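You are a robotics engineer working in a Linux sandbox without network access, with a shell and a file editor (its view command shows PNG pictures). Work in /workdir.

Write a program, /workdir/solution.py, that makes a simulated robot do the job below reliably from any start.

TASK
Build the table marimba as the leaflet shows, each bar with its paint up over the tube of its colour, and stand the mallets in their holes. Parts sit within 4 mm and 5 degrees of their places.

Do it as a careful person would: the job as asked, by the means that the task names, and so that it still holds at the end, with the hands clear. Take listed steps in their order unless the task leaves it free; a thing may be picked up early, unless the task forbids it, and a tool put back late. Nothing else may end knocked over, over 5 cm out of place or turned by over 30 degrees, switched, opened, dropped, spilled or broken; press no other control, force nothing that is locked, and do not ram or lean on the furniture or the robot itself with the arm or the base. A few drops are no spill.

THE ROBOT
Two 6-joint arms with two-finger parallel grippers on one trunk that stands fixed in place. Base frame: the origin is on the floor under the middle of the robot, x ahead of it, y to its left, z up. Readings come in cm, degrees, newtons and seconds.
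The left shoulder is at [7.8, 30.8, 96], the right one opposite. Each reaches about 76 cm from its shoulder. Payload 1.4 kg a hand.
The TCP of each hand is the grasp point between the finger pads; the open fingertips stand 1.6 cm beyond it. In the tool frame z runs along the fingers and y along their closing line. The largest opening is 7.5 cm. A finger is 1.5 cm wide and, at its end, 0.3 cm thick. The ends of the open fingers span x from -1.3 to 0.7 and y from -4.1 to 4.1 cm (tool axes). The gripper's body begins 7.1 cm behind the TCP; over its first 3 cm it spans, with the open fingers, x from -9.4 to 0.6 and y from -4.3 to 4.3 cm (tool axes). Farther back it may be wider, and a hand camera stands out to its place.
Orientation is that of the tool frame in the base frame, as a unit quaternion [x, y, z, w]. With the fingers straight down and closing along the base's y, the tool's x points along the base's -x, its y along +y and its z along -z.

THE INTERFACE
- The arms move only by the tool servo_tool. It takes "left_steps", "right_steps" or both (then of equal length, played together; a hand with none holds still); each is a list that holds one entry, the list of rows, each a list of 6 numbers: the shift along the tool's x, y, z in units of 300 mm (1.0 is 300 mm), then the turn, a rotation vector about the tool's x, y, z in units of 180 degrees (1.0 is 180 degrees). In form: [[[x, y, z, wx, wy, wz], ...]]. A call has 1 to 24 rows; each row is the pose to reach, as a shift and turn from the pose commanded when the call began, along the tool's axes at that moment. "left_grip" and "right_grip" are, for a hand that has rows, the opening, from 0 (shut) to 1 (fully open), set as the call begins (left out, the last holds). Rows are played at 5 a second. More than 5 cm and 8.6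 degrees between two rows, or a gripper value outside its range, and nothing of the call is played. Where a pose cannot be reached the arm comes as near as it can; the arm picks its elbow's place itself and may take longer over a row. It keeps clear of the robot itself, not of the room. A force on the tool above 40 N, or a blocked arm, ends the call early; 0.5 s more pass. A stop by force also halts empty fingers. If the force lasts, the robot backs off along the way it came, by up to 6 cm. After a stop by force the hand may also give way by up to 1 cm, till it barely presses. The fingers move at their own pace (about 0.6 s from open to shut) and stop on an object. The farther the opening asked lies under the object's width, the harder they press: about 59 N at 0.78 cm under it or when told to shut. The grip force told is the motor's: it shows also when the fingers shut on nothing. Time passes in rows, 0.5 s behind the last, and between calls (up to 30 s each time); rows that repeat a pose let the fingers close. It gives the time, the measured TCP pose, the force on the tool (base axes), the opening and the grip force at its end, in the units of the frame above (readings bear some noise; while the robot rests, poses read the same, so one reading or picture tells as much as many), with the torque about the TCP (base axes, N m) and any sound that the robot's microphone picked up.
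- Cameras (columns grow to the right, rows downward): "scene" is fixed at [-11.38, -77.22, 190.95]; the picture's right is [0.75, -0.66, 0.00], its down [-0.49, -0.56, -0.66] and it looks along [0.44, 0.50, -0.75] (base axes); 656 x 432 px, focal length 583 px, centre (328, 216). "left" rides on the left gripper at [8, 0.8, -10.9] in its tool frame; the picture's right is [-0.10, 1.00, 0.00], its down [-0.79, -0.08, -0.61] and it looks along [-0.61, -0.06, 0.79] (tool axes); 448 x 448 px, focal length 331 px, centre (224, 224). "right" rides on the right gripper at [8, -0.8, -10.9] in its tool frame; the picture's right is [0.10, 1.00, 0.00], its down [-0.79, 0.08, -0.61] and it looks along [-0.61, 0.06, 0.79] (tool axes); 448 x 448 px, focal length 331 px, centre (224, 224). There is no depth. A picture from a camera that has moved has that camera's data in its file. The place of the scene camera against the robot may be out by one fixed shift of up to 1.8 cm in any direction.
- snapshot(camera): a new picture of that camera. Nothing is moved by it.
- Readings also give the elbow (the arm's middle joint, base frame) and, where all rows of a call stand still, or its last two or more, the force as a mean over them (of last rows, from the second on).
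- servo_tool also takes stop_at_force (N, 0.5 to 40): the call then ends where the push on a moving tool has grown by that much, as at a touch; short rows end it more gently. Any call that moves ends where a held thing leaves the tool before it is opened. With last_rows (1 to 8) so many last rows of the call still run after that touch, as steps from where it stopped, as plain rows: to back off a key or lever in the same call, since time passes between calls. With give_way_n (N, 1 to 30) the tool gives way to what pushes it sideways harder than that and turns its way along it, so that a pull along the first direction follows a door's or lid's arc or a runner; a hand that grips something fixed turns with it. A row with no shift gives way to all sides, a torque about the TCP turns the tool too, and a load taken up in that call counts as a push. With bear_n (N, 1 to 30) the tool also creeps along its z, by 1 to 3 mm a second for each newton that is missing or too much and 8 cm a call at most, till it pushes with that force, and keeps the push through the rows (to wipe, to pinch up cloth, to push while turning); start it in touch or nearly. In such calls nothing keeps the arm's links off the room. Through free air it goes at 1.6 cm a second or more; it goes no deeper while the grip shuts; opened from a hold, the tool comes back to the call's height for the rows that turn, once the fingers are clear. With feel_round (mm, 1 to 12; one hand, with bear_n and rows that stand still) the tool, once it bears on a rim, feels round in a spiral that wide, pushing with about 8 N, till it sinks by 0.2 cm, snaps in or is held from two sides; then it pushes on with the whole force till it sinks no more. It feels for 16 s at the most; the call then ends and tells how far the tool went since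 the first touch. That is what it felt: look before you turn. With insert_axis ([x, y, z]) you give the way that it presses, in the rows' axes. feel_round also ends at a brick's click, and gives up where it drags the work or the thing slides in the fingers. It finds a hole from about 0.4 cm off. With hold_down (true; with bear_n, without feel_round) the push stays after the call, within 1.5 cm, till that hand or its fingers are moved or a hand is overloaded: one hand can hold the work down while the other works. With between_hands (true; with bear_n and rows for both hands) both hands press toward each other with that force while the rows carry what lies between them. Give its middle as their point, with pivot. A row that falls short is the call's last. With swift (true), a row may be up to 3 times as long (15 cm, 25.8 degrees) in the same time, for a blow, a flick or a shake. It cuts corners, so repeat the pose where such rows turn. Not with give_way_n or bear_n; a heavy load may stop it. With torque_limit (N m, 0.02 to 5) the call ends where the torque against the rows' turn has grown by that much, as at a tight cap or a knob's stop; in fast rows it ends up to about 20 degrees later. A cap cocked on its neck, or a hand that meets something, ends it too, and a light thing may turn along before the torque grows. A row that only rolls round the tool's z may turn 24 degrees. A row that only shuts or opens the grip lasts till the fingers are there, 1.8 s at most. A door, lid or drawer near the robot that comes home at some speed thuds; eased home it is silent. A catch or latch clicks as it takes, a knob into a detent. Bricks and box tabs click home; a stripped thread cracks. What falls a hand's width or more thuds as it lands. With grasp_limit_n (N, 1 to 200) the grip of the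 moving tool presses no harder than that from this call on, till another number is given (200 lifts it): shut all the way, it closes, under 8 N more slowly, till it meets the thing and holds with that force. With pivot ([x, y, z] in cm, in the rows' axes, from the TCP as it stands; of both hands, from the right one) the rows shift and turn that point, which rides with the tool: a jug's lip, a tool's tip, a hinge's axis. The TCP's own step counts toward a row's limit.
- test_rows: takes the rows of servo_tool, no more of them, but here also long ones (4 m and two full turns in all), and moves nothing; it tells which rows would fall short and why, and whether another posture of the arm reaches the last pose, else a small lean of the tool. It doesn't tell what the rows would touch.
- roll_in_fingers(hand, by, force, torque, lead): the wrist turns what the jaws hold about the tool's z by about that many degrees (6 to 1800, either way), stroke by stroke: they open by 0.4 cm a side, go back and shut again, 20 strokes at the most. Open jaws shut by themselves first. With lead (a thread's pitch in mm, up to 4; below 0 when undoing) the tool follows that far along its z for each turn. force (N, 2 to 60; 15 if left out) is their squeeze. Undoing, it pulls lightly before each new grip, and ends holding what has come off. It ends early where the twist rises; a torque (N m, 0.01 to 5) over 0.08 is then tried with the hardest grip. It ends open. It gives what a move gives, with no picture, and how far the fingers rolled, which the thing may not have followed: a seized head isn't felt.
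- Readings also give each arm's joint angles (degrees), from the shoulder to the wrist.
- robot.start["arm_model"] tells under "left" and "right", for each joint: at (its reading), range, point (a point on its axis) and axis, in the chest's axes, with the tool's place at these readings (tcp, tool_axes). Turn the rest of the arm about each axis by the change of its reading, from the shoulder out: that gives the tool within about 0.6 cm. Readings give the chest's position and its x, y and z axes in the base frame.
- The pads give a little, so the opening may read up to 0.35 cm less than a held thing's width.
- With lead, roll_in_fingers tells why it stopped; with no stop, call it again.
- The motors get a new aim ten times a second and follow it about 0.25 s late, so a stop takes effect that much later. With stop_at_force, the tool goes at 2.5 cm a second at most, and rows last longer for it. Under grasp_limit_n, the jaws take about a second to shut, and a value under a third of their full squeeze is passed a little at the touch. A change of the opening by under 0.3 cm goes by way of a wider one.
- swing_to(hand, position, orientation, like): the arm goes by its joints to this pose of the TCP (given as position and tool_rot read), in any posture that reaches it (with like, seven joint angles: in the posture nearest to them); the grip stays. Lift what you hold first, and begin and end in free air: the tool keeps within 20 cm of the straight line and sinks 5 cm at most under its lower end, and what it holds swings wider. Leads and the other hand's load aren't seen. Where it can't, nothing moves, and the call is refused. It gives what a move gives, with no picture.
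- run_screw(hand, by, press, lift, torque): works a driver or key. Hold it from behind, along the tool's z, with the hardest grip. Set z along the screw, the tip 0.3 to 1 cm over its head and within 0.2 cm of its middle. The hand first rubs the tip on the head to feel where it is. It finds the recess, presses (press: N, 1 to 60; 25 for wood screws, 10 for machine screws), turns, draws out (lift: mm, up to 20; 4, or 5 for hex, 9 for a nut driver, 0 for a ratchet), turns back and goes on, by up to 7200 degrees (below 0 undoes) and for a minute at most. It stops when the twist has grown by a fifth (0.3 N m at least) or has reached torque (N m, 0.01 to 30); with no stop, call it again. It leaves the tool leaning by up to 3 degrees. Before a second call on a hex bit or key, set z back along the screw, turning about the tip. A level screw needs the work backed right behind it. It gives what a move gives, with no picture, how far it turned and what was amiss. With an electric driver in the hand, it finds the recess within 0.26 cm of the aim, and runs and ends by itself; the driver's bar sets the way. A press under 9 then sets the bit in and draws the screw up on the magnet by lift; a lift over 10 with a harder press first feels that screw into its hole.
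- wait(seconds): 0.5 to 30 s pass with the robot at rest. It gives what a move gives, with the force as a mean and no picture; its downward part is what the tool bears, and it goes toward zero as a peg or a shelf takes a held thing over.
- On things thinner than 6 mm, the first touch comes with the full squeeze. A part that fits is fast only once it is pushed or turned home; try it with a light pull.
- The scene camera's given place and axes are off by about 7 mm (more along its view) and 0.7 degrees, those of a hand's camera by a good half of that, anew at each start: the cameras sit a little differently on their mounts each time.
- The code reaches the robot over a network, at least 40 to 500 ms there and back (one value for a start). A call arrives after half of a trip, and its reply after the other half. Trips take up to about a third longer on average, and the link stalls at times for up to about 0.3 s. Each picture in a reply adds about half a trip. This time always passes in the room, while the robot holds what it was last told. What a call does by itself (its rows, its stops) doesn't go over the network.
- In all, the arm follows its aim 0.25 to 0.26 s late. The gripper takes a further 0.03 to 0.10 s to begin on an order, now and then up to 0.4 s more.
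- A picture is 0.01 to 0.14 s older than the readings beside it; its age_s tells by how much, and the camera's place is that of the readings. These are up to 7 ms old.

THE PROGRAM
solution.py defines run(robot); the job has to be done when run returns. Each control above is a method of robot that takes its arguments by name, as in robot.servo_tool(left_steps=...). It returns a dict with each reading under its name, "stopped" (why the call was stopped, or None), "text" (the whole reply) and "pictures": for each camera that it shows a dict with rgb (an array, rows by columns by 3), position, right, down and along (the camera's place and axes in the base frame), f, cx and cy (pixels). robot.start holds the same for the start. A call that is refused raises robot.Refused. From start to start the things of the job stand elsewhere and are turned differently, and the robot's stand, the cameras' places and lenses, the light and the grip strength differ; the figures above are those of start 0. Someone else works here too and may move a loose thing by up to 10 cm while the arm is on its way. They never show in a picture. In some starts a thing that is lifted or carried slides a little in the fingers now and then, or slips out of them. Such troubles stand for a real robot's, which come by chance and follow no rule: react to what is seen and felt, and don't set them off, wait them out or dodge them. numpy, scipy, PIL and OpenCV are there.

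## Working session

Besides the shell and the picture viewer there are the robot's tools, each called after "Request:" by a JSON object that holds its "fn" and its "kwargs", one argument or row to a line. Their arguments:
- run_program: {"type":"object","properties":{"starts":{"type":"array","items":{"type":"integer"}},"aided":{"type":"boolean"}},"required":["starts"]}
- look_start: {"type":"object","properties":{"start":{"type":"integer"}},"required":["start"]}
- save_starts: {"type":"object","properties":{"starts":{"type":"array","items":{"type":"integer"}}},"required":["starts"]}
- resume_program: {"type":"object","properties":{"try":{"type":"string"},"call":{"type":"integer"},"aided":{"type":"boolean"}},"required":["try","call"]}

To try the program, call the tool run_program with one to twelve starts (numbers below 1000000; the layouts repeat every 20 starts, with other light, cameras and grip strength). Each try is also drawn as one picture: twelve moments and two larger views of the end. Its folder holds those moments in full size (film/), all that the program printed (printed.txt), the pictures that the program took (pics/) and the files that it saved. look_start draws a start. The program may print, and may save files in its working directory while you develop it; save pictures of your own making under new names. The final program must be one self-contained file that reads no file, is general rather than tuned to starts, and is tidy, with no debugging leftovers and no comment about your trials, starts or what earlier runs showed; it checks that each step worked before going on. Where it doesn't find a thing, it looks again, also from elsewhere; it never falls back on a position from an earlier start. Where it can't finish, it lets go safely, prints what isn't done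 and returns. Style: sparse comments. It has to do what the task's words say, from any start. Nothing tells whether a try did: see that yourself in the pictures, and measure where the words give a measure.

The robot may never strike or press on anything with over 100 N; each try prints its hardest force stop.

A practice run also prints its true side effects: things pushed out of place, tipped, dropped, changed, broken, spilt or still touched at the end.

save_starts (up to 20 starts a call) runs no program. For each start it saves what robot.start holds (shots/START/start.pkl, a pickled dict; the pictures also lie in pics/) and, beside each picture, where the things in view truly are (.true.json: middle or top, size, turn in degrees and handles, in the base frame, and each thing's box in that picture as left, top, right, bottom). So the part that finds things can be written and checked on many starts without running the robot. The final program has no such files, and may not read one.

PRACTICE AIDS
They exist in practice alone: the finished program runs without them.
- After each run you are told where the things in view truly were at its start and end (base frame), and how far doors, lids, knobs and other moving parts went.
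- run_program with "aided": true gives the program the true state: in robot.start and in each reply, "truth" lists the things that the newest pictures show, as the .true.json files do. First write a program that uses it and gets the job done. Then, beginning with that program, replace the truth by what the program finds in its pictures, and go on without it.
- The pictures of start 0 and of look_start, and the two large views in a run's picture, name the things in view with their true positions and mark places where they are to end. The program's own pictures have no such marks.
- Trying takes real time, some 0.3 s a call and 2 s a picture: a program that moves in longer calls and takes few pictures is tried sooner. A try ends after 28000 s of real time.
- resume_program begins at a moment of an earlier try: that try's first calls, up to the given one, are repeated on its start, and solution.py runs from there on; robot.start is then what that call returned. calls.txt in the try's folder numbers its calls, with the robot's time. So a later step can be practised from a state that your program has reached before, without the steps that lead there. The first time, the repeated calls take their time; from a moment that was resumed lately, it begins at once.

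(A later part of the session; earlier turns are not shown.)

```bash
cd /workdir/dev; cat src/f_world.py
```

```text
# ---------------------------------------------------------------- seeing

TABLE_TINT = np.array([0.04, 0.03, -0.07], np.float32)
ON_REST = shift(z=MALLET_LEVEL) @ turn(Y, 90)
YAWS = {'frame': np.arange(-40, 41, 4), 'tube': [0], 'rail': np.arange(-90, 90, 2)}
ANYWHERE = (3, 3, 0.03), (0.2, 0.2, 10)  # the doubt about a first guess on the table
TUMBLES = {  # how a part may lie after a fall
    'tube': turn(Y, [0, 180, 25, 60, 85, 110, 150]),
    'mallet': turn(Y, [88, 70, 110, 50, 130]),
    'bar': turn(Y, [0, 0, 0, 18, 18, 42, 42]) @ turn(X, [0, 180, 90, 0, 180, 0, 180]),
    'rail': turn(X, [0, 0, 0, 15, -15]) @ turn(Y, [0, 90, -90, 0, 0]),
}


class World:
    def __init__(self, robot):
        self.robot, self.belief = robot, Belief()
        self.arms = [Arm(self.belief, robot.start, name) for name in ('left', 'right')]
        self.table = Node(self.belief, None, shift(z=74.5), spread((0, 0, 1.5), 0))
        self.frame = Thing(self.belief, 'frame', 0, frame_shape())
        self.tubes = [Thing(self.belief, 'tube', k, tube_shape(k)) for k in range(8)]
        self.rails = [Thing(self.belief, 'rail', k, rail_shape()) for k in range(2)]
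        self.bars = [Thing(self.belief, 'bar', k, bar_shape(k)) for k in range(8)]
        self.mallets = [Thing(self.belief, 'mallet', k, mallet_shape()) for k in range(2)]
        self.rests = [Thing(self.belief, 'rest', k, rest_shape()) for k in range(2)]
        self.things = [self.frame, *self.tubes, *self.rails, *self.bars, *self.mallets, *self.rests]
        self.rail_ends = [Thing(self.belief, 'rail', 0, rail_shape([arm.side])) for arm in self.arms]
        self.sights = deque(maxlen=3)  # the last views, each with the table's pose in it
        self.tints, self.region, self.doubted, self.missed_strokes, self.setbacks = {}, None, [], 0, 0
        self.load, self.width, self.origin = None, 0.0, None  # the part in hand, its width there, and where it was taken

    def known(self, but=()):
        return [t for t in self.things + self.rail_ends if t.found and t not in but]

    def look(self, arm, wanted=()):
        """Takes a picture and updates all that it shows. Returns the things that it showed for certain."""
        picture = self.robot.snapshot(camera=arm.name)['pictures'][arm.name]
        arm.moved_to(camera_pose(picture) @ inv(arm.mount))
        return self.digest(arm, View(picture), wanted)

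    def digest(self, arm, view, wanted):
        self.find_fingers(arm, view)
        self.balance(arm, view)
        seen, eye = [], inv(arm.camera.world())
        shares = {t: view.shows(place(eye @ t.world(), t.shape.edges[::4, 0] if len(t.shape.edges) else t.shape.spots)).mean()
                  for t in self.known()}
        for thing in sorted(shares, key=lambda t: (t is not self.frame, norm((eye @ t.world())[:3, 3]))):
            if shares[thing] > 0.02 and self.measure(arm, view, thing):
                seen.append(thing)
        self.sights.append((view, inv(arm.camera.world()) @ self.table.world()))
        for thing in wanted:
            if thing not in seen and self.seek(arm, view, thing, seen):
                seen.append(thing)
        return seen

    def find_fingers(self, arm, view):
        """The fingers in the picture tell where the camera sits on the hand."""
        fingers = finger_shape(arm.opening)
        if arm.fingers_seen < 8 and arm.opening > 4 and not arm.held:
            A, doubt = self.belief.link(arm.hand, arm.camera)
            fit = view.fit(fingers, inv(arm.camera.T), doubt, Solids())
            if fit and fit.edges > 0.45:
                self.belief.learn(A, doubt, fit)
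                arm.fingers_seen += 1
        view.fingers = fingers.solids.moved(inv(arm.camera.T), 0.1)
        for points in np.split(fingers.skin, [8, 15, 23, 30]):
            view.cover(place(inv(arm.camera.T), points))
        view.maps.clear()

    def blinds(self, arm, view, thing=None):
        eye = inv(arm.camera.world())
        return Solids.join([view.fingers] + [t.shape.solids.moved(eye @ t.world()) for t in self.known([thing])])

    def relief(self, but=()):
        """A function that gives the height of what stands on the table at points (x, y)."""
        solids = Solids.join([t.shape.solids.moved(inv(self.table.world()) @ t.world()) for t in self.known(but)])
        heights = solids.tops(np.c_[tuple(grid(np.arange(0, 110, 0.5), np.arange(-95, 95, 0.5)))]).reshape(220, 380)
        return lambda x, y: heights[(2 * x + 0.5).astype(int).clip(0, 219), (2 * y + 190.5).astype(int).clip(0, 379)]

    def on_table(self, arm, view, step, height=0.0):
        """Points of a grid above the table that lie in the picture."""
        x, y = grid(np.arange(24, 86, step), np.arange(-70, 70, step))
        points = np.c_[x, y, np.full(len(x), height)]
        seen = place(inv(arm.camera.world()) @ self.table.world(), points)
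        ok = view.shows(seen) & (norm(seen) < 75)
        return points[ok], seen[ok]

    def balance(self, arm, view):
        """Colours are judged against that of the table."""
        points, seen = self.on_table(arm, view, 1.5)
        seen = seen[(points[:, X] > 36) & (points[:, X] < 76) & (abs(points[:, Y]) < 48)]
        seen = seen[~self.blinds(arm, view).hide(seen)]
        if len(seen) > 60 or arm.name not in self.tints:
            samples = view.image[view.index(seen)] if len(seen) > 60 else view.image[view.free > 0]
            self.tints[arm.name] = np.median(np.log(samples), 0) - TABLE_TINT
        view.tint = self.tints[arm.name]

    def believable(self, fit):
        return bool(fit and fit.length > 15 and fit.surprise < 40 and fit.edges + 0.1 * min(fit.colour, 0) > 0.36 + 1.2 / fit.length ** 0.5)

    def convincing(self, fit):
        return (self.believable(fit) and fit.length > 45 and min(fit.colour, fit.paint) > 0
                and fit.edges + 0.2 * fit.colour > 0.55 + 2.2 / fit.length ** 0.5)

    def measure(self, arm, view, thing):
        A, doubt = self.belief.link(thing, arm.camera)
        fit = view.fit(thing.shape, inv(arm.camera.world()) @ thing.world(), doubt, self.blinds(arm, view, thing))
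        thing.hidden = not fit or fit.length < 22
        if self.believable(fit):
            self.belief.learn(A, doubt, fit)
            thing.match = fit.edges
            return fit

    def guesses(self, arm, view, thing, seen):
        """The few poses, set straight on the table, at which the thing's colours fit the picture best."""
        camera, shape = inv(self.table.world()) @ arm.camera.world(), thing.shape
        stance, round_one = ON_REST if thing.kind == 'mallet' else np.eye(4), thing.kind == 'tube'
        points = self.on_table(arm, view, 0.5 if round_one else 0.8, shape.spots[:, Z].max() * round_one)[0]
        points = points[norm(points - camera[:3, 3]) < (70 if thing is self.frame else 55)]
        if len(points):
            taken = Solids.join([t.shape.fences.moved(inv(self.table.world()) @ t.world()) for t in seen if t.kind == thing.kind])
            points = points[taken.distance((points * [1, 1, 0] + stance[:3, 3] + [0, 0, 0.3])[:, None], 0) > 1]
        x, y, _ = points.T
        grow = 7 if thing is self.frame else 1
        places = shift(x, y) @ turn(Z, np.arctan2(y - camera[Y, 3], x - camera[X, 3]) / RAD * round_one)
        found = []
        for T in turn(Z, YAWS.get(thing.kind, np.arange(0, 360, 6))) @ stance:
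            far_off = shift(150, 0, -250) @ T
            spots = np.nonzero(~shape.solids.moved(far_off).hide(place(far_off, shape.spots)))[0]
            rare = spots[shape.colours[spots] == shape.colours[spots[:1]]] if thing is not self.frame else spots
            poses = inv(camera) @ places @ T
            poses = poses[view.colour_score(shape, rare[::max(1, len(rare) // 4)], poses, grow) > 0.5]
            scores = (view.colour_score(shape, spots, poses, grow) + 0.3 * view.colour_score(shape, spots, poses).clip(0)) / max(len(spots), 8)
            found += zip(scores[scores > 0.3], poses[scores > 0.3])
        poses, best = camera @ np.reshape([T for _, T in sorted(found, key=lambda f: -f[0])], (-1, 4, 4)), []
        while len(poses) and len(best) < 3:
            best.append(poses[0])
            poses = poses[norm(poses[:, :2, 3] - poses[0, :2, 3]) > 2]
        return best

    def crowded(self, thing, T):
        """Whether another thing is already at the pose."""
        middle = place(T, thing.shape.solids.balls[:1, :3])
        return any(t.kind == thing.kind and norm(t.world()[:3, 3] - T[:3, 3]) < 1.1
                   or thing.fallen and t.shape.solids.moved(t.world()).distance(middle[None], 0)[0] < -0.1 for t in self.known([thing]))

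    def seek(self, arm, view, thing, seen):
        """Looks anywhere in the picture for the thing, set straight on the table."""
        eye = inv(arm.camera.world())
        others = Solids.join([view.fingers] + [t.shape.solids.moved(eye @ t.world()) for t in seen])
        before, best = (thing.parent, thing.T, thing.found, self.belief.P.copy()), (0, None, None)
        for T in self.guesses(arm, view, thing, seen):
            thing.set_on(self.table, T, *ANYWHERE)
            fit = view.fit(thing.shape, eye @ thing.world(), self.belief.link(thing, arm.camera)[1], others, seeded=True)
            if self.convincing(fit) and fit.spots >= 0.24 * len(thing.shape.spots) and not self.crowded(thing, thing.world() @ exp(fit.twist)):
                best = max(best, (fit.edges + 0.4 * fit.colour, T, fit), key=lambda b: b[0])
        thing.parent, thing.T, thing.found, self.belief.P = before
        if best[2]:
            thing.set_on(self.table, best[1], *ANYWHERE)
            self.belief.learn(*self.belief.link(thing, arm.camera), best[2])
        return bool(best[2])


Find = namedtuple('Find', 'score where witnesses straight')


class Traces:
    """Where some views show the two colours of a thing and no known thing explains them. Poses are in the table's frame."""

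    def __init__(self, thing, sights, others, relief, front):
        self.thing, self.relief, self.front = thing, relief, front
        self.surface, self.normals = thing.shape.solids.surface(211)
        self.kinds = 1 - thing.shape.painted(*self.surface.T)
        self.solids = Solids.join([shape.solids.moved(T) for shape, T in others])
        self.sights = []
        for view, eye in sights:
            solids, charts = self.solids.moved(eye), []
            for name, radius in zip(thing.shape.colours[[0, -1]], (1.1, 1.7)):
                explained = np.zeros(view.free.shape, np.uint8)
                points = np.concatenate([place(eye @ T, shape.spots[shape.colours == name]) for shape, T in others])
                for point in points[view.shows(points, -20) & (solids.free_share(points) > 0.97)]:
                    cv2.circle(explained, view.project(point).astype(int).tolist(), int(view.f * radius / point[Z]), 1, -1)
                charts.append(cv2.GaussianBlur(np.clip(view.colour(name), -0.7, 1 - 0.9 * explained), (0, 0), 1.5))
            v, u = grid(*(np.arange(1.5, n, 4) for n in view.free.shape))
            depths = 99 * solids.free_share(99 * view.rays(np.c_[u, v])).reshape(len(view.free) // 4, -1)
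            self.sights.append((view, eye, np.array(charts), depths))

    def misfit(self, poses):
        """How far the thing would float, sink into the table, or lie before its front edge."""
        x, y, z = np.moveaxis(place(poses, self.surface[::7]), -1, 0)
        return ((z - self.relief(x, y)).min(1) - 0.9).clip(0) + (-0.3 - z.min(1)).clip(0) + (self.front - x.mean(1)).clip(0)

    def cover(self, poses, step=1):
        """How much of its colours the thing would cover at each pose. Some of both counts more than much of one."""
        total, kinds = -self.misfit(poses), self.kinds[::step]
        for view, eye, charts, depths in self.sights:
            points, outward = place(eye @ poses, self.surface[::step]), self.normals[::step] @ (eye @ poses)[:, :3, :3].swapaxes(1, 2)
            v, u = view.index(points)
            areas = (-points * outward).sum(-1).clip(0) * (points[..., Z] < depths[v // 4, u // 4] + 0.5) / norm(points).clip(15) ** 3
            covered = charts[kinds, v, u] * areas @ np.eye(2)[kinds] * 300 * step
            total += (covered / np.sqrt(abs(covered) + 1)).sum(1)
        return total

    def scatter(self, count=5000):
        """Random poses at which a point of the thing lies on a pixel of its colour."""
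        poses = [np.eye(4)]
        for (view, eye, charts, _), kind in itertools.product(self.sights, (0, 1)):
            pixels, camera = np.argwhere(charts[kind] > 0.4)[:, ::-1], inv(eye)
            if len(pixels):
                rays = view.rays(RANDOM.choice(pixels, count)) @ camera[:3, :3].T
                far = (22 * RANDOM.random(count) ** 1.5 - camera[Z, 3]) / rays[:, Z]
                attitudes = turn(Z, RANDOM.uniform(0, 360, count)) @ RANDOM.choice(TUMBLES[self.thing.kind], count)
                points = RANDOM.choice(self.surface[self.kinds == kind], count)
                tries = shift(*(camera[:3, 3] + rays * far[:, None]).T) @ attitudes @ shift(*-points.T)
                poses += list(tries[(far > 8) & (far < 55) & (self.misfit(tries) < 0.5)])
        return np.array(poses)

    def likeliest(self):
        """A few unlike poses that cover most, bred from the scattered ones."""
        *middle, size = self.thing.shape.solids.balls[0]
        poses, centre = self.scatter(), shift(*middle)
        for keep, scale, step in ((150, 1, 5), (100, 1, 3), (60, 0.8, 3), (40, 0.7, 2), (24, 0.6, 2), (16, 0.5, 1), (10, 0.4, 1), (7, 0.3, 1), (5, 0, 1)):
            scores, best = self.cover(poses, step), []
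            marks = np.c_[(poses @ centre)[:, :3, 3], 3 * poses[:, :3, Z]]
            for _ in range(keep):
                best.append(scores.argmax())
                apart = norm(marks - marks[best[-1]])
                scores -= 99 * (apart < 1.8) + (apart < 6) * 2 / keep
            steps = RANDOM.normal(size=(1500 // keep, keep, 6)) * scale * np.repeat([0.7, 40 / size], 3)
            poses = np.r_[poses[best], poses[best * len(steps)] @ centre @ exp(steps.reshape(-1, 6)) @ inv(centre)]
        return poses[:keep]

    def fit(self, T, doubt):
        """Fits the thing's edges to all the views, near a pose. Returns the better pose, and how well each view agrees."""
        sights = sorted(self.sights, key=lambda sight: norm((sight[1] @ T)[:3, 3]))
        for _ in range(2):
            merits, left = [], doubt
            for view, eye, *_ in sights:
                wide = left + spread(0.25, 1)
                fit = view.fit(self.thing.shape, eye @ T, wide, Solids.join([view.fingers, self.solids.moved(eye)]), seeded=True)
                if fit and fit.length > 15:
                    merits.append(max(min(fit.length, 150) ** 0.5 * (fit.edges - 0.5) - fit.surprise / 15, -3))
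                    gain = left @ np.linalg.inv(wide) * (merits[-1] > -1)
                    T, left = T @ exp(gain @ fit.twist), left - gain @ (wide - fit.doubt) @ gain.T
            if max(merits, default=-9) < 0:
                break
            doubt = np.linalg.inv(np.linalg.inv(doubt) + np.linalg.inv(left + spread(0.3, 3)))
        return T, np.array(merits)


class Finder(World):
    """Finds things that have fallen, and may lie in any way, from the last views together."""

    def candidates(self, thing, traces, guesses):
        """Where the thing may be: each time what it is on, its pose there, and the doubt about its place and attitude."""
        loose = [*traces.likeliest(), *[thing.T] * (thing.parent is self.table)]
        flat = [shift(*T[:2, 3]) @ turn(Z, yaw_of(T)) for T in loose if lean_of(T) < 25 and T[Z, 3] < 2.5 and thing.kind != 'mallet']
        seats = [seat_of(thing.kind, k).pose for k in range(8 if thing.kind in ('tube', 'bar') else 2)]
        if thing.kind == 'tube':
            seats = [shift(z=height - TUBE_HEIGHT[thing.number]) @ T for T, height in zip(seats, TUBE_HEIGHT)]
        return ([(self.table, T, 1.5, 14) for T in loose] + [(self.table, T, *ANYWHERE) for T in [*guesses, *flat]]
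                + [(self.frame, T, (0.15, 0.15, 0.3), 1.5) for T in seats])

    def locate(self, thing, guesses=()):
        """Sets the thing where the views agree best, if anywhere."""
        others = [(t.shape, inv(self.table.world()) @ t.world()) for t in self.known([thing])]
        traces, best = Traces(thing, self.sights, others, self.relief([thing]), self.frame.T[X, 3] - 34), Find(2, None, 0, False)
        for parent, T, move, rotate in self.candidates(thing, traces, guesses):
            base, plain = inv(self.table.world()) @ parent.world(), np.min(rotate) < 2
            if traces.cover((base @ T)[None])[0] > 0:
                T, merits = traces.fit(base @ T, thing.level_doubt(move, rotate, T))
                cover = traces.cover(T[None])[0]
                score = (merits.sum() + cover / 2) * (1.15 if plain else 1)
                if score > best.score and min(cover, merits.sum()) > 0.3 and not self.crowded(thing, self.table.world() @ T):
                    where = parent, inv(base) @ T, np.minimum(move, 0.4), np.minimum(rotate, 4)
                    best = Find(score, where, (merits > 0.7).sum(), plain and parent is self.table)
        thing.found = bool(best.where)
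        if thing.found:
            thing.set_on(*best.where)
        say('LOCATE', thing.name, thing.found and (thing.world()[:3, 3], round(lean_of(thing.world()))), round(best.score, 1), best[2:])
        return best

    def seek(self, arm, view, thing, seen):
        if not thing.fallen:
            return super().seek(arm, view, thing, seen)
        return bool(self.locate(thing, self.guesses(arm, view, thing, seen)).where)
```

```bash
cd /workdir/dev; cat src/g_motion.py
```

```text
# ---------------------------------------------------------------- moving

GAP = 2.2  # what a travelling arm keeps from all else


class Trouble(Exception):
    """A step did not work as planned."""


class Lost(Trouble):
    """A thing cannot be found."""


class Blocked(Trouble):
    """There is no free way to a pose."""


def eased(count):
    t = np.arange(1, count + 1) / count
    return (t + t * t * (3 - 2 * t)) / 2


def gap_between(A, B):
    d = log(inv(A) @ B)
    return norm(d[..., :3]), norm(d[..., 3:])


def mileage(poses):
    shifts, turns = gap_between(poses[:-1], poses[1:])
    return np.r_[0, np.cumsum(np.maximum(shifts, turns / 2))]


class Rig(Finder):
    def play(self, moves, grips=None):
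        """Plays commanded poses, {arm: stack}. Returns False if the robot stopped short."""
        length = max(map(len, moves.values()))
        ways = {arm: np.concatenate([[arm.command], way] + [way[-1:]] * (length - len(way))) for arm, way in moves.items()}
        splits = np.ceil(np.max([np.array(gap_between(w[:-1], w[1:])) / [[4.6], [8]] for w in ways.values()], (0, 1)) + 1e-6)
        ways = {arm: np.concatenate([between(a, b, np.arange(1, n + 1) / n) for a, b, n in zip(w, w[1:], splits)])
                for arm, w in ways.items()}
        for rows in np.array_split(np.arange(int(splits.sum())), np.ceil(splits.sum() / 24)):
            call = {arm.name + '_steps': [(log(inv(arm.command) @ way[rows]) / np.repeat([30, 180], 3)).tolist()]
                    for arm, way in ways.items()}
            call.update({arm.name + '_grip': float(np.clip(w / FULL_OPENING, 0, 1)) for arm, w in (grips or {}).items()})
            reply = self.robot.servo_tool(**call)
            short = bool(reply['stopped']) or 'as far as' in reply['text'] or 'now the measured' in reply['text']
            for arm in self.arms:
                arm.read(reply)
                if arm in ways:
                    arm.command, arm.gain = (tool_pose(reply, arm.name), 0.8) if short else (ways[arm][rows[-1]], arm.gain)
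            if short:
                return False
        return True

    def follow(self, paths, grips=None, push=(0, 0, 0)):
        """Follows paths of true joint angles, {arm: stack}, pushing with a force."""
        if not self.play({arm: arm.commands(path, push) for arm, path in paths.items()}, grips):
            raise Trouble('an arm was stopped on its way')
        for arm, path in paths.items():
            if not np.any(push) and not (arm.held and len(paths) > 1):
                arm.trim(path[-1])

    def glide(self, goals, pace=1.5, push=(0, 0, 0)):
        """Moves hands along straight lines, through one goal or a list of them."""
        goals = {arm: np.concatenate([[arm.pose()], np.reshape(g, (-1, 4, 4))]) for arm, g in goals.items()}
        counts = np.max([np.array(gap_between(g[:-1], g[1:])) / [[pace], [3 * pace]] for g in goals.values()], (0, 1))
        paths = {}
        for arm, g in goals.items():
            paths[arm], room = arm.solve(np.concatenate([between(a, b, eased(int(n) + 2)) for a, b, n in zip(g, g[1:], counts)]))
            if room.min() < min(0, arm.solve(g[0])[1] - 0.5):
                raise Trouble(f'the {arm.name} arm cannot reach that far')
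        self.follow(paths, push=push)

    def grip(self, grips):
        self.play({arm: np.array([arm.command] * 3) for arm in grips}, grips)

    def obstacles(self, but=()):
        things = [t for t in self.known(but) if not any(t is arm.held for arm in self.arms)]
        return Solids.join([t.shape.fences.moved(t.world()) for t in things])

    def clearance(self, arm, poses, obstacles, opening=None, load=None, ground=1):
        """The gap between the arm, with its load, and all else, at each hand pose."""
        centres, radii = arm.balls(poses, opening)
        if load:
            points = load.shape.outline(np.array([99.0, 0, 0]))[0][::5]
            centres = np.concatenate([centres, place(poses @ load.T, points)], 1)
            radii = np.r_[radii, np.zeros(len(points))]
        return np.minimum(obstacles.distance(centres, radii), ground * ((centres[..., Z] - radii).min(1) - self.table.T[Z, 3]))

    def apart(self, arm, poses, other_pose=None):
        """The gap to the other arm."""
        other = self.arms[arm is self.arms[0]]
        mine, theirs = arm.balls(poses), other.balls((other.pose() if other_pose is None else other_pose).reshape(-1, 4, 4))
        a, b = np.nonzero(mine[1])[0], np.nonzero(theirs[1])[0]
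        return (norm(mine[0][:, a, None] - theirs[0][:, None, b]) - mine[1][a, None] - theirs[1][b]).min((1, 2))

    def raised(self, arm, T, height):
        """The pose lifted to a height, and drawn in toward the shoulder as far as the reach demands."""
        inward = unit((arm.base - T)[:3, 3] * [1, 1, 0])
        poses = shift(*(np.outer([0, 1, 2, 4, 6, 9, -3, -6], inward) + [0, 0, max(height - T[Z, 3], 0)]).T) @ T
        ok = arm.solve(poses)[1] > 1
        return poses[ok.argmax()] if ok.any() else T

    def ways(self, arm, stops, swing):
        """Paths of joint angles through the stops over ever higher tops, in straight lines or in one swing."""
        def straight(*poses):
            return np.concatenate([arm.solve(between(a, b, np.linspace(0, 1, 2 + int(mileage(np.array([a, b]))[1]))))[0]
                                   for a, b in zip(poses, poses[1:])])

        start, goal = stops[0], stops[-1]
        for height in [0, *np.arange(min(start[Z, 3], goal[Z, 3]) + 2.5, 106, 2.5)]:
            tops = [self.raised(arm, T, height) for T in stops]
            up, down = straight(start, tops[0]), straight(tops[-1], goal)
            steps = int(abs(down[0] - up[-1]) @ [1, 1, 0.7, 0.4, 0.3, 0.2]) + 2
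            yield np.r_[up, np.linspace(up[-1], down[0], steps) if swing else straight(*tops), down]

    def lack(self, arm, path, obstacles, opening):
        """The room that the arm lacks at each point of a path. Near the ends it may be as close to things as it is there."""
        poses = arm.at(path)
        way, (x, _, z) = mileage(poses), poses[:, :3, 3].T
        gaps, room = self.clearance(arm, poses, obstacles, opening, arm.held), arm.solve(poses)[1]
        wanted = np.minimum(gaps[0] + 0.3 * np.maximum(way - 3, 0), gaps[-1] + 0.3 * np.maximum(way[-1] - way - 3, 0)).clip(None, GAP)
        lacks = (wanted - gaps, 2 - self.apart(arm, poses), min(room[0], room[-1], 1) - 0.5 - room, z - 114,
                 x - max(x[0], x[-1], self.frame.T[X, 3]) - 3, min(x[0], x[-1], self.frame.T[X, 3] - 18 if arm.held else 25) - x - 1)
        return np.max(lacks, 0).clip(0)

    def skim(self, arm, path, obstacles):
        """The path lowered as far as the things under it allow, so that a load has not far to fall."""
        poses = arm.at(path)
        free, lowest = np.arange(1, len(path) - 1), poses[:, Z, 3].copy()
        while len(free):
            lower = shift(z=lowest[free] - 0.6 - poses[free, Z, 3]) @ poses[free]
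            gaps = np.minimum(self.clearance(arm, lower, obstacles, load=arm.held), self.apart(arm, lower))
            free = free[(gaps > GAP - 0.3) & (arm.solve(lower)[1] > 1)]
            lowest[free] -= 0.6
        level = mileage(shift(z=-poses[:, Z, 3]) @ poses)
        heights = np.minimum((lowest - 2.5 * abs(level[:, None] - level)).max(1), poses[:, Z, 3])
        return arm.solve(shift(z=heights - poses[:, Z, 3]) @ poses)[0]

    def low_route(self, arm, goal, obstacles):
        """Of the free ways in straight lines, the one that keeps the load lowest, or None."""
        def risk(path):
            poses = arm.at(path)
            return np.diff(mileage(poses)) @ (poses[1:, Z, 3] - poses[:, Z, 3].min() + 2)

        start, paths = arm.pose(), []
        for via in [[]] + [[shift(-back) @ T] for T in between(start, goal, [0.35, 0.7, 1]) for back in (5, 11, 17)]:
            free = (p for p in self.ways(arm, [start, *via, goal], False) if self.lack(arm, p, obstacles, arm.opening).max() < 0.15)
            paths += [self.skim(arm, path, obstacles) for path in itertools.islice(free, 1)]
        return min(paths, key=risk, default=None)

    def route(self, arm, goal, opening):
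        """A path of joint angles to the goal that keeps clear of everything, or None. The best plain path is bent till it does."""
        obstacles = self.obstacles()
        best, lack = self.low_route(arm, goal, obstacles) if arm.held else None, np.array([np.inf])
        if best is not None:
            return best
        judge = partial(self.lack, arm, obstacles=obstacles, opening=max(arm.opening, opening or 0))
        for path in self.ways(arm, [arm.pose(), goal], True):
            best, lack = min((best, lack), (path, judge(path)), key=lambda p: (p[1] ** 2).sum())
            if lack.max() < 0.15:
                break
        t = np.linspace(0, 1, len(best))
        for _ in range(250):
            if lack.max() < 0.15:
                break
            worst, width = np.clip(RANDOM.choice(t, p=lack / lack.sum()), 0.03, 0.97), RANDOM.uniform(0.15, 0.7)
            bump = np.interp(t, [max(worst - width, 0), worst, min(worst + width, 1)], [0, 1, 0])
            path = best + np.outer(bump, RANDOM.normal(size=6) * [3, 4, 6, 6, 5, 8] * RANDOM.uniform(0.3, 1.3))
            best, lack = min((best, lack), (path, judge(path)), key=lambda p: (p[1] ** 2).sum())
        if lack.max() < 0.9:
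            return self.skim(arm, best, obstacles) if arm.held else best

    def travel(self, arm, goal, opening=None):
        path = self.route(arm, goal, opening) if arm.solve(goal)[1] > 0 else None
        if path is None:
            raise Blocked(f'no free way for the {arm.name} arm')
        way = np.r_[0, np.cumsum(np.maximum(np.diff(mileage(arm.at(path))), 0.6 * abs(np.diff(path[:, :3], axis=0)).max(1)))]
        speed = np.minimum(np.minimum(way + 1.5, way[-1] - way) / 2.4 + 0.4, 2.4 if arm.held else 3.2)  # after a brisk stop the arm sways
        time = np.r_[0, np.cumsum(2 * np.diff(way) / (speed[1:] + speed[:-1]) + 1e-9)]
        moments = np.linspace(0, time[-1], int(time[-1]) + 2)[1:]
        path = np.array([np.interp(moments, time, q) for q in path.T]).T
        if opening is None:
            return self.follow({arm: path})
        clear = (self.clearance(arm, arm.at(path), self.obstacles(), opening) > 0.8).argmax()
        if clear:  # the fingers stay as they are while something is between them
            self.follow({arm: path[:clear + 1]})
        self.follow({arm: path[clear:]}, {arm: opening})

    def park(self, arm):
        goal = shift(30, 42 * arm.side, 100) @ reaching(15 * arm.side, 0)
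        if gap_between(arm.pose(), goal)[0] > 5:
            self.travel(arm, goal)

    def take_turn(self, arm):
        self.park(self.arms[arm is self.arms[0]])

    def look_from(self, arm, T, wanted):
        self.take_turn(arm)
        with suppress(Blocked):
            self.travel(arm, T, 0)
            return self.look(arm, wanted)
        return []

    def view_from(self, arm, x, y, z, tilt, wanted):
        heading = np.arctan2(y - arm.base[Y, 3], x - arm.base[X, 3]) / RAD * 0.6
        poses = shift(x, y, z) @ reaching(heading, np.arange(tilt, 60))
        return self.look_from(arm, poses[(arm.solve(poses)[1] > 4).argmax()], wanted)

    def peek(self, point, distance, wanted, swing=0.0):
        """Looks at a point from a distance, with the arm that can do so best."""
        heading, tilt = grid(np.arange(-60, 61, 15), np.arange(-30, 41, 10))
        obstacles, best = self.obstacles(), (0, None, None)
        for arm in self.arms:
            to_point = point - arm.base[:3, 3]
            attitudes = reaching(np.arctan2(to_point[Y], to_point[X]) / RAD + heading, tilt)
            poses = shift(*point) @ attitudes @ shift(*-place(arm.mount, [0, -0.2 * distance, distance]))
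            scores = np.minimum(arm.solve(poses)[1] / 10, 1) * (self.clearance(arm, poses, obstacles, 0, ground=0.5) > 2)
            scores *= 1 - abs(heading - swing) / 200 - abs(tilt + 10) / 150 - norm(arm.pose()[:3, 3] - point) / 400
            if scores.max() > best[0]:
                best = scores.max(), arm, poses[scores.argmax()]
        return self.look_from(*best[1:], wanted) if best[1] else []

    def confirm(self, thing):
        """Looks at a fallen thing from two more sides, as one picture tells its height and slant badly."""
        middle = place(thing.world(), thing.shape.solids.balls[0, :3])
        for swing in (50, -50):
            self.peek(middle, 23, [], swing)
        find = self.locate(thing)
        thing.fallen = not find.straight
        return find.witnesses > 1

    def search(self, thing):
        """Looks for the thing: round where it was last, then all over the table."""
        near = [partial(self.peek, thing.world()[:3, 3], distance, [thing], swing) for distance, swing in ((26, 0), (34, 40), (34, -40))]
        far = [partial(self.view_from, *view, [thing]) for view in sum(self.viewpoints(), [])]
        self.sights.clear()
        for look in near * bool(thing.parent) + far:
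            if thing in look() and (not thing.fallen or self.confirm(thing)):
                return
            thing.found, thing.fallen = False, thing is not self.frame
        raise Lost(f'the {thing.name} is nowhere to be seen')

    def missing(self):
        return [t for t in self.things if not t.found]

    def viewpoints(self):
        """Arms and hand places (x, y, z, tilt) that together show the table, the most telling ones first."""
        x0, y0 = self.frame.T[:2, 3] if self.frame.found else (62, 3)
        rounds = (((-10, 14, 97, 10), (-24, 10, 95, -5), (-26, 36, 97, -5), (-10, 35, 94, 5)),
                  ((-31, 20, 94, -12), (-30, 46, 94, -12), (-18, 50, 96, 0), (-18, 25, 97, 0), (-4, 28, 95, 20), (-18, 0, 99, 0)),
                  ((-12, 48, 100, 15), (-33, 33, 101, -15), (-32, 4, 98, -15), (-8, 5, 100, 25), (-22, 56, 102, 0)))
        return [[(arm, x0 + x, y0 + y * arm.side, z, tilt) for arm in self.arms[::-1] for x, y, z, tilt in views] for views in rounds]

    def survey(self):
        for arm in self.arms:
            self.digest(arm, View(self.robot.start['pictures'][arm.name]), [])
        self.view_from(self.arms[1], 47, -9, 100, 5, [self.frame])
        first, *later = self.viewpoints()
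        for view in first:
            self.view_from(*view, self.missing())
        for view in later[0][::-1] + later[1]:
            if self.missing():
                self.view_from(*view, self.missing())
```

```bash
cd /workdir/dev; cat src/h_hands.py
```

```text
# ---------------------------------------------------------------- planning grips

Holds = namedtuple('Holds', 'poses costs widths')
Plan = namedtuple('Plan', 'score arm hold width goal', defaults=[None] * 4)
Options = namedtuple('Options', 'pose ease turn')
SPARE = 1.75  # how much wider than a part the jaws come to it


def likenesses(thing):
    """The turns that leave the thing looking the same."""
    return turn(Z, np.arange(0, 360, 180 if thing.kind in ('bar', 'rail') else 10))


def tip_drop(tilt):
    """How far the lowest point of the fingers lies under the TCP."""
    return 1.6 * np.cos(tilt * RAD) + 0.55 * abs(np.sin(tilt * RAD))


def tube_holds(k, fallen):
    top, tilt = TUBE_HEIGHT[k], np.r_[0:63:4.0, 68:181:8.0, -172:0:8.0]
    on_collar = (shift(z=top - 0.9 + 0.3 * np.cos(tilt * RAD)) @ reaching(0, tilt) @ shift(z=-0.9),
                 np.minimum(abs(tilt - 25) / 100 + 0.15 * (tilt < 0), 0.5), np.full(len(tilt), 2 * COLLAR_RADIUS))
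    on_body = shift(z=1.1) @ reaching(0, np.arange(124, 261, 8)) @ shift(z=-0.9), np.full(18, 0.6), np.full(18, 3.38 - 0.1 * k)
    roll, short = grid([90, -90], [0, 0.4, 0.8])
    on_ends = shift(z=top / 2) @ turn(Y, 90) @ turn(Z, roll) @ shift(z=-short), 0.4 + short / 4, np.full(6, top)
    kinds = [on_ends, on_body, on_collar][2 if not fallen else 0 if top < FULL_OPENING - 0.5 else 1:]
    return Holds(*map(np.concatenate, zip(*kinds)))


def holds(thing):
    """Hand poses in the thing's frame, what speaks against each, and how wide the thing is between the jaws."""
    if thing.kind == 'tube':
        return tube_holds(thing.number, thing.fallen)
    if thing.kind == 'bar':
        tilt, back = grid(np.arange(0, 51, 5.0), np.arange(0, BAR_LENGTH[thing.number] / 2 - 2, 1.25))
        return Holds(shift(-back, 0, 0.2 + tip_drop(tilt)) @ reaching(0, tilt), abs(tilt - 25) / 100 + back / 25, np.full(len(tilt), BAR_WIDTH))
    tilt, low, short = grid(np.arange(64, 96, 5.0), [2.4, 3, 3.6], [0.5, 1.15])  # low enough for the camera to see the tip
    costs = (tilt - 64) / 120 + abs(low - 3) / 12 + 0.3 * (short > 1)
    return Holds(shift(z=-low) @ reaching(0, tilt) @ shift(z=-short), costs, np.full(len(tilt), 1.0))


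def pin_holds(side):
    heading, tilt = grid(np.arange(-45, 46, 7.5), np.arange(16, 68, 3.0))
    on_pin = shift(0, side * END_PIN, FELT_TOP + 0.3 + tip_drop(tilt)) @ turn(Z, heading) @ shift(-0.8 * np.sin(tilt * RAD))
    return Holds(on_pin @ reaching(0, tilt), abs(tilt - 30) / 150 + abs(heading) / 300, 0.3)


class Planner(Rig):
    def ease(self, arm, poses, obstacles, opening, ground=5, back=0.0):
        """From 0 to 1: how well the arm can work at each pose, and leave it up and back; below 0 where it cannot."""
        flat = poses.reshape(-1, 4, 4)
        q, room = arm.solve(flat)
        score = np.minimum(np.minimum(room, arm.solve(shift(z=2.5) @ flat @ shift(z=-back))[1] + 1) / 12 - 0.1, 1)
        i = np.nonzero(score > 0)[0]
        if len(i):
            gaps = np.min([self.clearance(arm, shift(z=up) @ flat[i], obstacles, opening, ground=ground) for up in (0, 1.5)], 0)
            score[i] = np.minimum(score[i], gaps / 0.8 - 0.1) * (1 - abs(q[i, 4:]).sum(1) / 1500)
        return score.reshape(poses.shape[:-2])

    def options(self, thing, T, obstacles, spare=SPARE, lift=0.0):
        """For each arm and hold: how well it suits the thing at a pose, and which likeness of the thing suits it best."""
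        alike, (grips, _, widths) = likenesses(thing), holds(thing)
        poses = (shift(z=lift) @ T @ alike)[:, None] @ grips
        slopes = abs(poses[..., Z, Y])
        ease, back = np.full((2, *slopes.shape), -1.0), 3 * (thing.kind == 'mallet' and lean_of(T) < 45)
        for width in set(widths):
            chosen = (widths == width) & (slopes < (0.75 if thing.fallen else 0.25))
            for k, arm in enumerate(self.arms):
                ease[k, chosen] = self.ease(arm, poses[chosen], obstacles, min(width + spare, FULL_OPENING), back=back)
        ease *= 1 - slopes.clip(0, 0.75) ** 2
        return Options(T, ease.max(1), alike[ease.argmax(1)])

    def link(self, thing, here, there):
        """The best way to take the thing at one pose and to let go of it at another; its score is below 0 if there is none."""
        grips, costs, widths = holds(thing)
        least = np.minimum(here.ease, there.ease)
        luck = RANDOM.uniform(0.4 if self.setbacks > 1 else 1, 1, least.shape)  # so that a plan that fails is not made again and again
        scores = np.where(least > 0, luck * least * (1 + 0.1 * (here.ease + there.ease) - costs), -1)
        k = np.unravel_index(scores.argmax(), scores.shape)
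        return Plan(scores[k], self.arms[k[0]], here.turn[k] @ grips[k[1]], widths[k[1]], there.pose @ there.turn[k] @ inv(here.turn[k]))

    def free_spots(self, thing, obstacles):
        """Poses on the table with room all round, in the part of it where the job's things lay."""
        lying = {'bar': np.eye(4), 'mallet': turn(Y, 87.5), 'tube': turn(Y, 87 - 1.3 * thing.number)}[thing.kind]
        stances = turn(Z, np.arange(0, 180 if thing.kind == 'bar' else 360, 15)) @ lying
        points = thing.shape.outline(np.array([0, 99.0, 0]))[0]
        if thing.kind == 'tube':
            stances = np.r_[[np.eye(4)] * 8, stances[:len(stances) * thing.fallen]]
        stances = shift(z=-place(stances, points)[..., Z].min(1)) @ stances
        x, y, k = grid(np.arange(30, 62, 2.0), np.arange(-60, 70, 2.0), np.arange(len(stances)))
        poses = self.table.world() @ shift(x, y) @ stances[k]
        points = place(poses, points[::8])
        inside = (points[..., :2] @ self.region[:, :2].T + self.region[:, 2]).max((1, 2)) < 0
        room = np.min([obstacles.distance(points[inside] + [0, 0, up], 0) for up in (0, 4, 8)], 0)
        return RANDOM.permutation(poses[inside][room > 1.6])[:1500]

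    def stopover(self, thing, here, there, keep_free, dead_end=-1.0):
        """The best first step to a spot on the table from which the thing can go on to its place.

        A spot from which it cannot go on scores dead_end.
        """
        obstacles, best = self.obstacles([thing]), Plan(-1)
        spots = self.free_spots(thing, Solids.join([obstacles, keep_free]))
        if here.ease.max() <= 0 or not len(spots):
            return best
        sides = turn(Z, [-60, -30, 0, 30, 60, 180] if thing.kind == 'tube' else [0, 180])
        grips, costs, _ = holds(thing)
        grips = (spots[:, None] @ sides)[:, :, None] @ grips[::3]
        handy = (abs(grips[..., Z, Y]) < 0.25) & (grips[..., Z, Z] < -0.6)
        reach = np.array([(arm.solve(grips)[1] * handy).max(1).clip(0, 20) / 20 for arm in self.arms])
        worths = (np.maximum.reduceat(o.ease.clip(0) * (1 - costs), range(0, len(costs), 3), 1) for o in (here, there))
        come, go = ((reach * worth[:, None]).max((0, 2)) for worth in worths)
        detour = (norm(spots[:, :3, 3] - here.pose[:3, 3]) + norm(spots[:, :3, 3] - there.pose[:3, 3])) / 400
        promise = np.minimum(come, np.maximum(go, dead_end)) * (1 - detour) * RANDOM.uniform(0.6, 1, len(spots))
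        for tried, k in enumerate(np.argsort(-promise)[:150]):
            midway = self.options(thing, spots[k], obstacles)
            first = self.link(thing, here, midway)
            score = min(first.score, max(self.link(thing, midway, there).score, dead_end)) * (1 - detour[k])
            if score > best.score:
                best = first._replace(score=score)
            if best.score > max(0.9 - tried / 60, 0.25):
                break
        return best

    def pin_plan(self, rail, goal):
        """Holds on the rail's end pins for both hands."""
        obstacles, plans = self.obstacles([rail]), []
        for arm in self.arms:
            grips, costs, width = pin_holds(arm.side)
            here, there = (self.ease(arm, T @ grips, obstacles, width + SPARE) for T in (rail.world(), goal))
            least = np.minimum(here, there)
            scores = np.where(least > 0, least * (1 + 0.1 * (here + there) - costs), -1)
            plans.append(Plan(scores.max(), arm, grips[scores.argmax()], width, goal))
        return plans


# ---------------------------------------------------------------- taking and putting

Seat = namedtuple('Seat', 'pose entry release')  # in the frame; the heights over it at which the part enters and is let go
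ASIDES = np.array([(0, 0), (-0.15, 0), (0.25, 0), (-0.35, 0), (0, -0.25), (0, 0.25), (0.5, 0), (-0.6, 0)])  # along the view, and across it


def seat_of(kind, k):
    if kind == 'tube':
        return Seat(shift(0, SLOT_Y[k], SHELF_TOP + COLLAR - TUBE_HEIGHT[k]), TUBE_HEIGHT[k] - COLLAR, 1.6)
    if kind == 'bar':
        return Seat(shift(0, SLOT_Y[k], BOARD_TOP + FELT_TOP), PIN_TOP - FELT_TOP, 1.0)
    side = 1 - 2 * k
    if kind == 'rail':
        slant = np.arctan2(DOWEL_X[1] - DOWEL_X[-1], 2 * BOARD_Y) / RAD
        return Seat(shift(side * (DOWEL_X[1] + DOWEL_X[-1]) / 2, 0, BOARD_TOP) @ turn(Z, -side * slant), DOWEL_TOP - BOARD_TOP, 0.0)
    return Seat(shift(0, side * BOARD_Y, BOARD_TOP + MALLET_HALF - MALLET_DEPTH), MALLET_DEPTH, 0.0)


class Hands(Planner):
    def hover(self, arm, T, height):
        """The pose raised by the height, or by as much of it as the arm can reach."""
        poses = shift(z=np.linspace(height, 0, 9)) @ T
        return poses[(arm.solve(poses)[1] > 1).argmax()]

    def watch(self, arm, thing, must_see=True):
        """Looks, and makes sure that the thing is about where it was."""
        before = thing.world()
        if thing not in self.look(arm, [] if arm.held or thing.fallen else [thing]) and must_see:
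            raise Trouble(f'the {thing.name} is not in sight')
        if gap_between(before, thing.world())[0] > 1.5:
            raise Trouble(f'the {thing.name} has moved')

    def inspect(self, arms):
        """Makes sure that the hands still hold their things, and measures how. Returns all that the hands' cameras saw."""
        return sum((self.inspect_hand(arm, arm.held, arm.held.match) for arm in arms), [])

    def inspect_hand(self, arm, held, match):
        if abs(arm.opening - self.width + 0.1) > 0.12 + 0.1 * self.width:
            raise Trouble(f'the {held.name} is not between the fingers')
        held.slide((0.04, 0.01, 0.04), 0.7 if held.kind == 'rail' else (0.15, 0.7, 0.15))
        for scale, least in ((0, match - 0.15), (1, 0), (2.5, 0)):
            held.slide(scale * np.array([0.3, 0.03, 0.3]), scale * np.array([1, 4, 1]))
            seen = self.look(arm)
            if held.hidden or held in seen and held.match > least:
                return seen
            say('  RELOOK', held.name, match, held.match)
        raise Trouble(f'the {held.name} is not in sight')

    def lift(self, thing, arms, there):
        """Lifts the held thing straight up till it is clear of what it lay on or in."""
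        heights = np.arange(2, 9)
        points = place(shift(z=heights) @ there, thing.shape.outline(np.array([99.0, 0, 0]))[0])
        height = heights[(self.obstacles(self.rail_ends).distance(points, 0) > 0.6).argmax()]
        self.glide({arm: self.hover(arm, arm.pose(), height) for arm in arms}, 1)

    def take(self, thing, plans):
        self.load, self.width, self.doubted = thing, plans[0].width, [thing]
        if len(plans) == 1:
            self.take_turn(plans[0].arm)
        for plan in plans:
            self.travel(plan.arm, self.hover(plan.arm, thing.world() @ plan.hold, 5), plan.width + SPARE)
        thing.nudge(0.3, 1)
        for height, pace in ((2.2, 1.5), (0.9, 1), (0, 0.5)):
            for plan in plans:
                self.watch(plan.arm, thing, must_see=height > 0)
            goals = {plan.arm: shift(z=height) @ thing.world() @ plan.hold for plan in plans}
            self.glide(goals, pace)
        if thing.kind == 'mallet':
            self.glide(goals, push=(0, 0, -1))  # the fingertips must get well past the middle of the thin shaft
        elif max(gap_between(arm.pose(), goal)[0] for arm, goal in goals.items()) > 0.35:
            self.glide(goals)
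        self.grip({plan.arm: 0 for plan in plans})
        there, thing.found, self.origin = thing.world(), False, (thing.parent, thing.T)
        for plan, held in zip(plans, self.rail_ends if thing.kind == 'rail' else [thing]):
            askew = log(inv(plan.arm.pose()) @ there @ plan.hold) * [1, 0, 1, thing.kind == 'rail', 1, thing.kind == 'rail']
            held.set_on(plan.arm.hand, exp(askew) @ inv(plan.hold), 0, 0)
            held.slide((0.2, 0.1, 0.2), (1.5, 3, 1.5))
            plan.arm.held, held.match = held, 0.0
        self.lift(thing, [plan.arm for plan in plans], there)
        self.inspect([plan.arm for plan in plans])

    def lower(self, arms, seat, heights, pace, press=0.0, offsets=(0, 0)):
        poses = self.frame.world() @ shift(*np.transpose(offsets), np.array(heights)) @ seat.pose
        rolls = np.array([log(inv(self.frame.world() @ seat.pose) @ arm.held.world())[3 + Y] for arm in arms])
        rolls -= rolls.mean()  # two hands cannot twist a rail
        self.glide({arm: poses @ turn(Y, roll) @ inv(arm.held.T) for arm, roll in zip(arms, rolls)}, pace, (0, 0, -press))

    def misses(self, arms, seat):
        """From where the held things' holes or tips belong to where they are, in the frame's axes."""
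        return np.concatenate([place(inv(self.frame.world()) @ a.held.world(), a.held.shape.probes) - place(seat.pose, a.held.shape.probes)
                               for a in arms])

    def line_up(self, arms, seat):
        self.frame.nudge(0.05, 0.1)
        for height in (1.0, 0.65, 0.45, 0.45):
            self.lower(arms, seat, seat.entry + height, 0.5)
            self.expect_frame(self.inspect(arms))
            say('  hover', height, self.misses(arms, seat).ravel())
            if height < 1 and norm(self.misses(arms, seat)[:, :2]).max() < 0.16:
                break

    def expect_frame(self, seen):
        if not any(self.frame in (thing, thing.parent) for thing in seen):
            self.doubted.append(self.frame)
            raise Trouble('the frame is not in sight')

    def insert(self, arms, seat):
        """Lines the part up over its seat by sight and lowers it. If it won't go in, tries beside that place."""
        heading = turn(Z, yaw_of(inv(self.frame.world()) @ arms[0].camera.world() @ turn(Y, -90)))[:2, :2]
        short = [0.18 * (arms[0].held.kind == 'mallet'), 0]  # a pressed tip creeps away from the hand
        for aside in (ASIDES - short) @ heading.T:
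            aim = seat._replace(pose=shift(*aside) @ seat.pose)
            self.line_up(arms, aim)
            self.lower(arms, aim, seat.entry - 0.3, 0.25)
            for depth, offsets in ((0.4, (0, 0)), (0.6, np.r_[ring(0.3, 0, 6)[:, :2], [[0, 0]]])):
                self.lower(arms, aim, seat.entry - depth, 0.4, 1.2, offsets)
                self.inspect(arms)
                say('  DOWN' if len(offsets) == 2 else '  WIGGLE', arms[0].held.name, tuple(aside.round(2).tolist()), (self.misses(arms, seat) - [0, 0, seat.entry]).ravel(), [a.force for a in arms])
                heights = self.misses(arms, seat)[:, Z]
                if heights.max() < seat.entry - 0.45:
                    self.lower(arms, seat, min(seat.release, heights.min()), 0.6, 0.0 if seat.release else 0.8)
                    say('  DEEP', self.misses(arms, seat).ravel(), [a.force for a in arms])
                    return
        raise Trouble(f'the {arms[0].held.name} does not go in')

    def let_go(self, thing, arms, parent, T, move, rotate):
        """Opens the hands and draws them back. The thing is expected at a pose on its parent."""
        self.grip({arm: self.width + (0.9 if thing.kind == 'bar' else 1.3) for arm in arms})
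        for arm in arms:
            arm.held.found, arm.held = False, None
        thing.set_on(parent, T, move, rotate)
        self.glide({arm: self.retreat(arm, thing) for arm in arms})

    def retreat(self, arm, thing):
        """Where the opened hand goes: back along its fingers and up. From a mallet it may swing aside to stay in reach."""
        if thing.kind != 'mallet':
            return self.raised(arm, arm.pose() @ shift(z=-2.5), arm.pose()[Z, 3] + 2.5)
        way, swing = grid([5, 3], [0, -10, 10, -20, 20])
        poses = shift(z=2.5) @ arm.pose() @ shift(z=-way)
        poses[:, :3, :3] = turn(Z, swing)[:, :3, :3] @ poses[:, :3, :3]
        return poses[self.ease(arm, poses, self.obstacles([thing]), arm.opening).clip(None, 0.15).argmax()]

    def carry(self, arms, goal):
        """Brings the held thing to just above a pose."""
        if arms[0].held.kind == 'rail':
            start, top = arms[0].held.world(), shift(z=1.5) @ goal
            low, high = sorted((start, top), key=lambda T: T[Z, 3])
            corner = shift(-1, 0, high[Z, 3] - low[Z, 3]) @ low
            way = np.concatenate([between(a, b, eased(int(gap_between(a, b)[0] / 1.5) + 1)) for a, b in ((start, corner), (corner, top))])
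            fade = np.linspace(1, 0, len(way))
            self.follow({arm: arm.solve(way @ exp(np.outer(fade, log(inv(start) @ arm.held.world()))) @ inv(arm.held.T))[0] for arm in arms})
        else:
            self.travel(arms[0], self.hover(arms[0], goal @ inv(arms[0].held.T), 1.8))
        for arm in arms:
            arm.held.slide((0.15, 0.05, 0.15), (0.7, 2, 0.7))

    def lay(self, thing, arms, parent, T):
        """Lowers the held thing to a pose on the table or the frame, and lets go."""
        for height, pace in ((0.6, 1.5), (-0.1, 0.4)):
            for arm in arms:
                self.look(arm)
            self.glide({arm: shift(z=height) @ parent.world() @ T @ inv(arm.held.T) for arm in arms}, pace)
        astray = (inv(parent.world()) @ arms[0].held.world() - T)[:2, 3]
        thing.fallen = lean_of(T) > 1 or abs(T[Z, 3]) > 0.1
        self.let_go(thing, arms, parent, shift(*astray) @ T, *((0.3, 4) if thing.fallen else ((0.3, 0.3, 0.03), (0.2, 0.2, 2))))

    def set_down(self, thing, plan):
        self.take(thing, [plan])
        self.carry([plan.arm], plan.goal)
        self.inspect([plan.arm])
        self.lay(thing, [plan.arm], self.table, inv(self.table.world()) @ plan.goal)
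        self.watch(plan.arm, thing)

    def fit_in(self, thing, plans, seat):
        arms = [plan.arm for plan in plans]
        seat = seat._replace(pose=inv(self.frame.world()) @ plans[0].goal)
        self.take(thing, plans)
        self.carry(arms, self.frame.world() @ shift(z=seat.entry) @ seat.pose)
        self.expect_frame(self.inspect(arms))
        self.insert(arms, seat)
        self.frame.nudge(0.1, 0.2)
        thing.fallen = False
        self.let_go(thing, arms, self.frame, seat.pose, (0.08, 0.08, 0.1 if thing.kind == 'mallet' else 0.6), (1.5, 1.5, 0.3))
        for arm in arms:
            self.watch(arm, thing)
        say('RESULT', thing.name, log(inv(seat.pose) @ thing.T))
```

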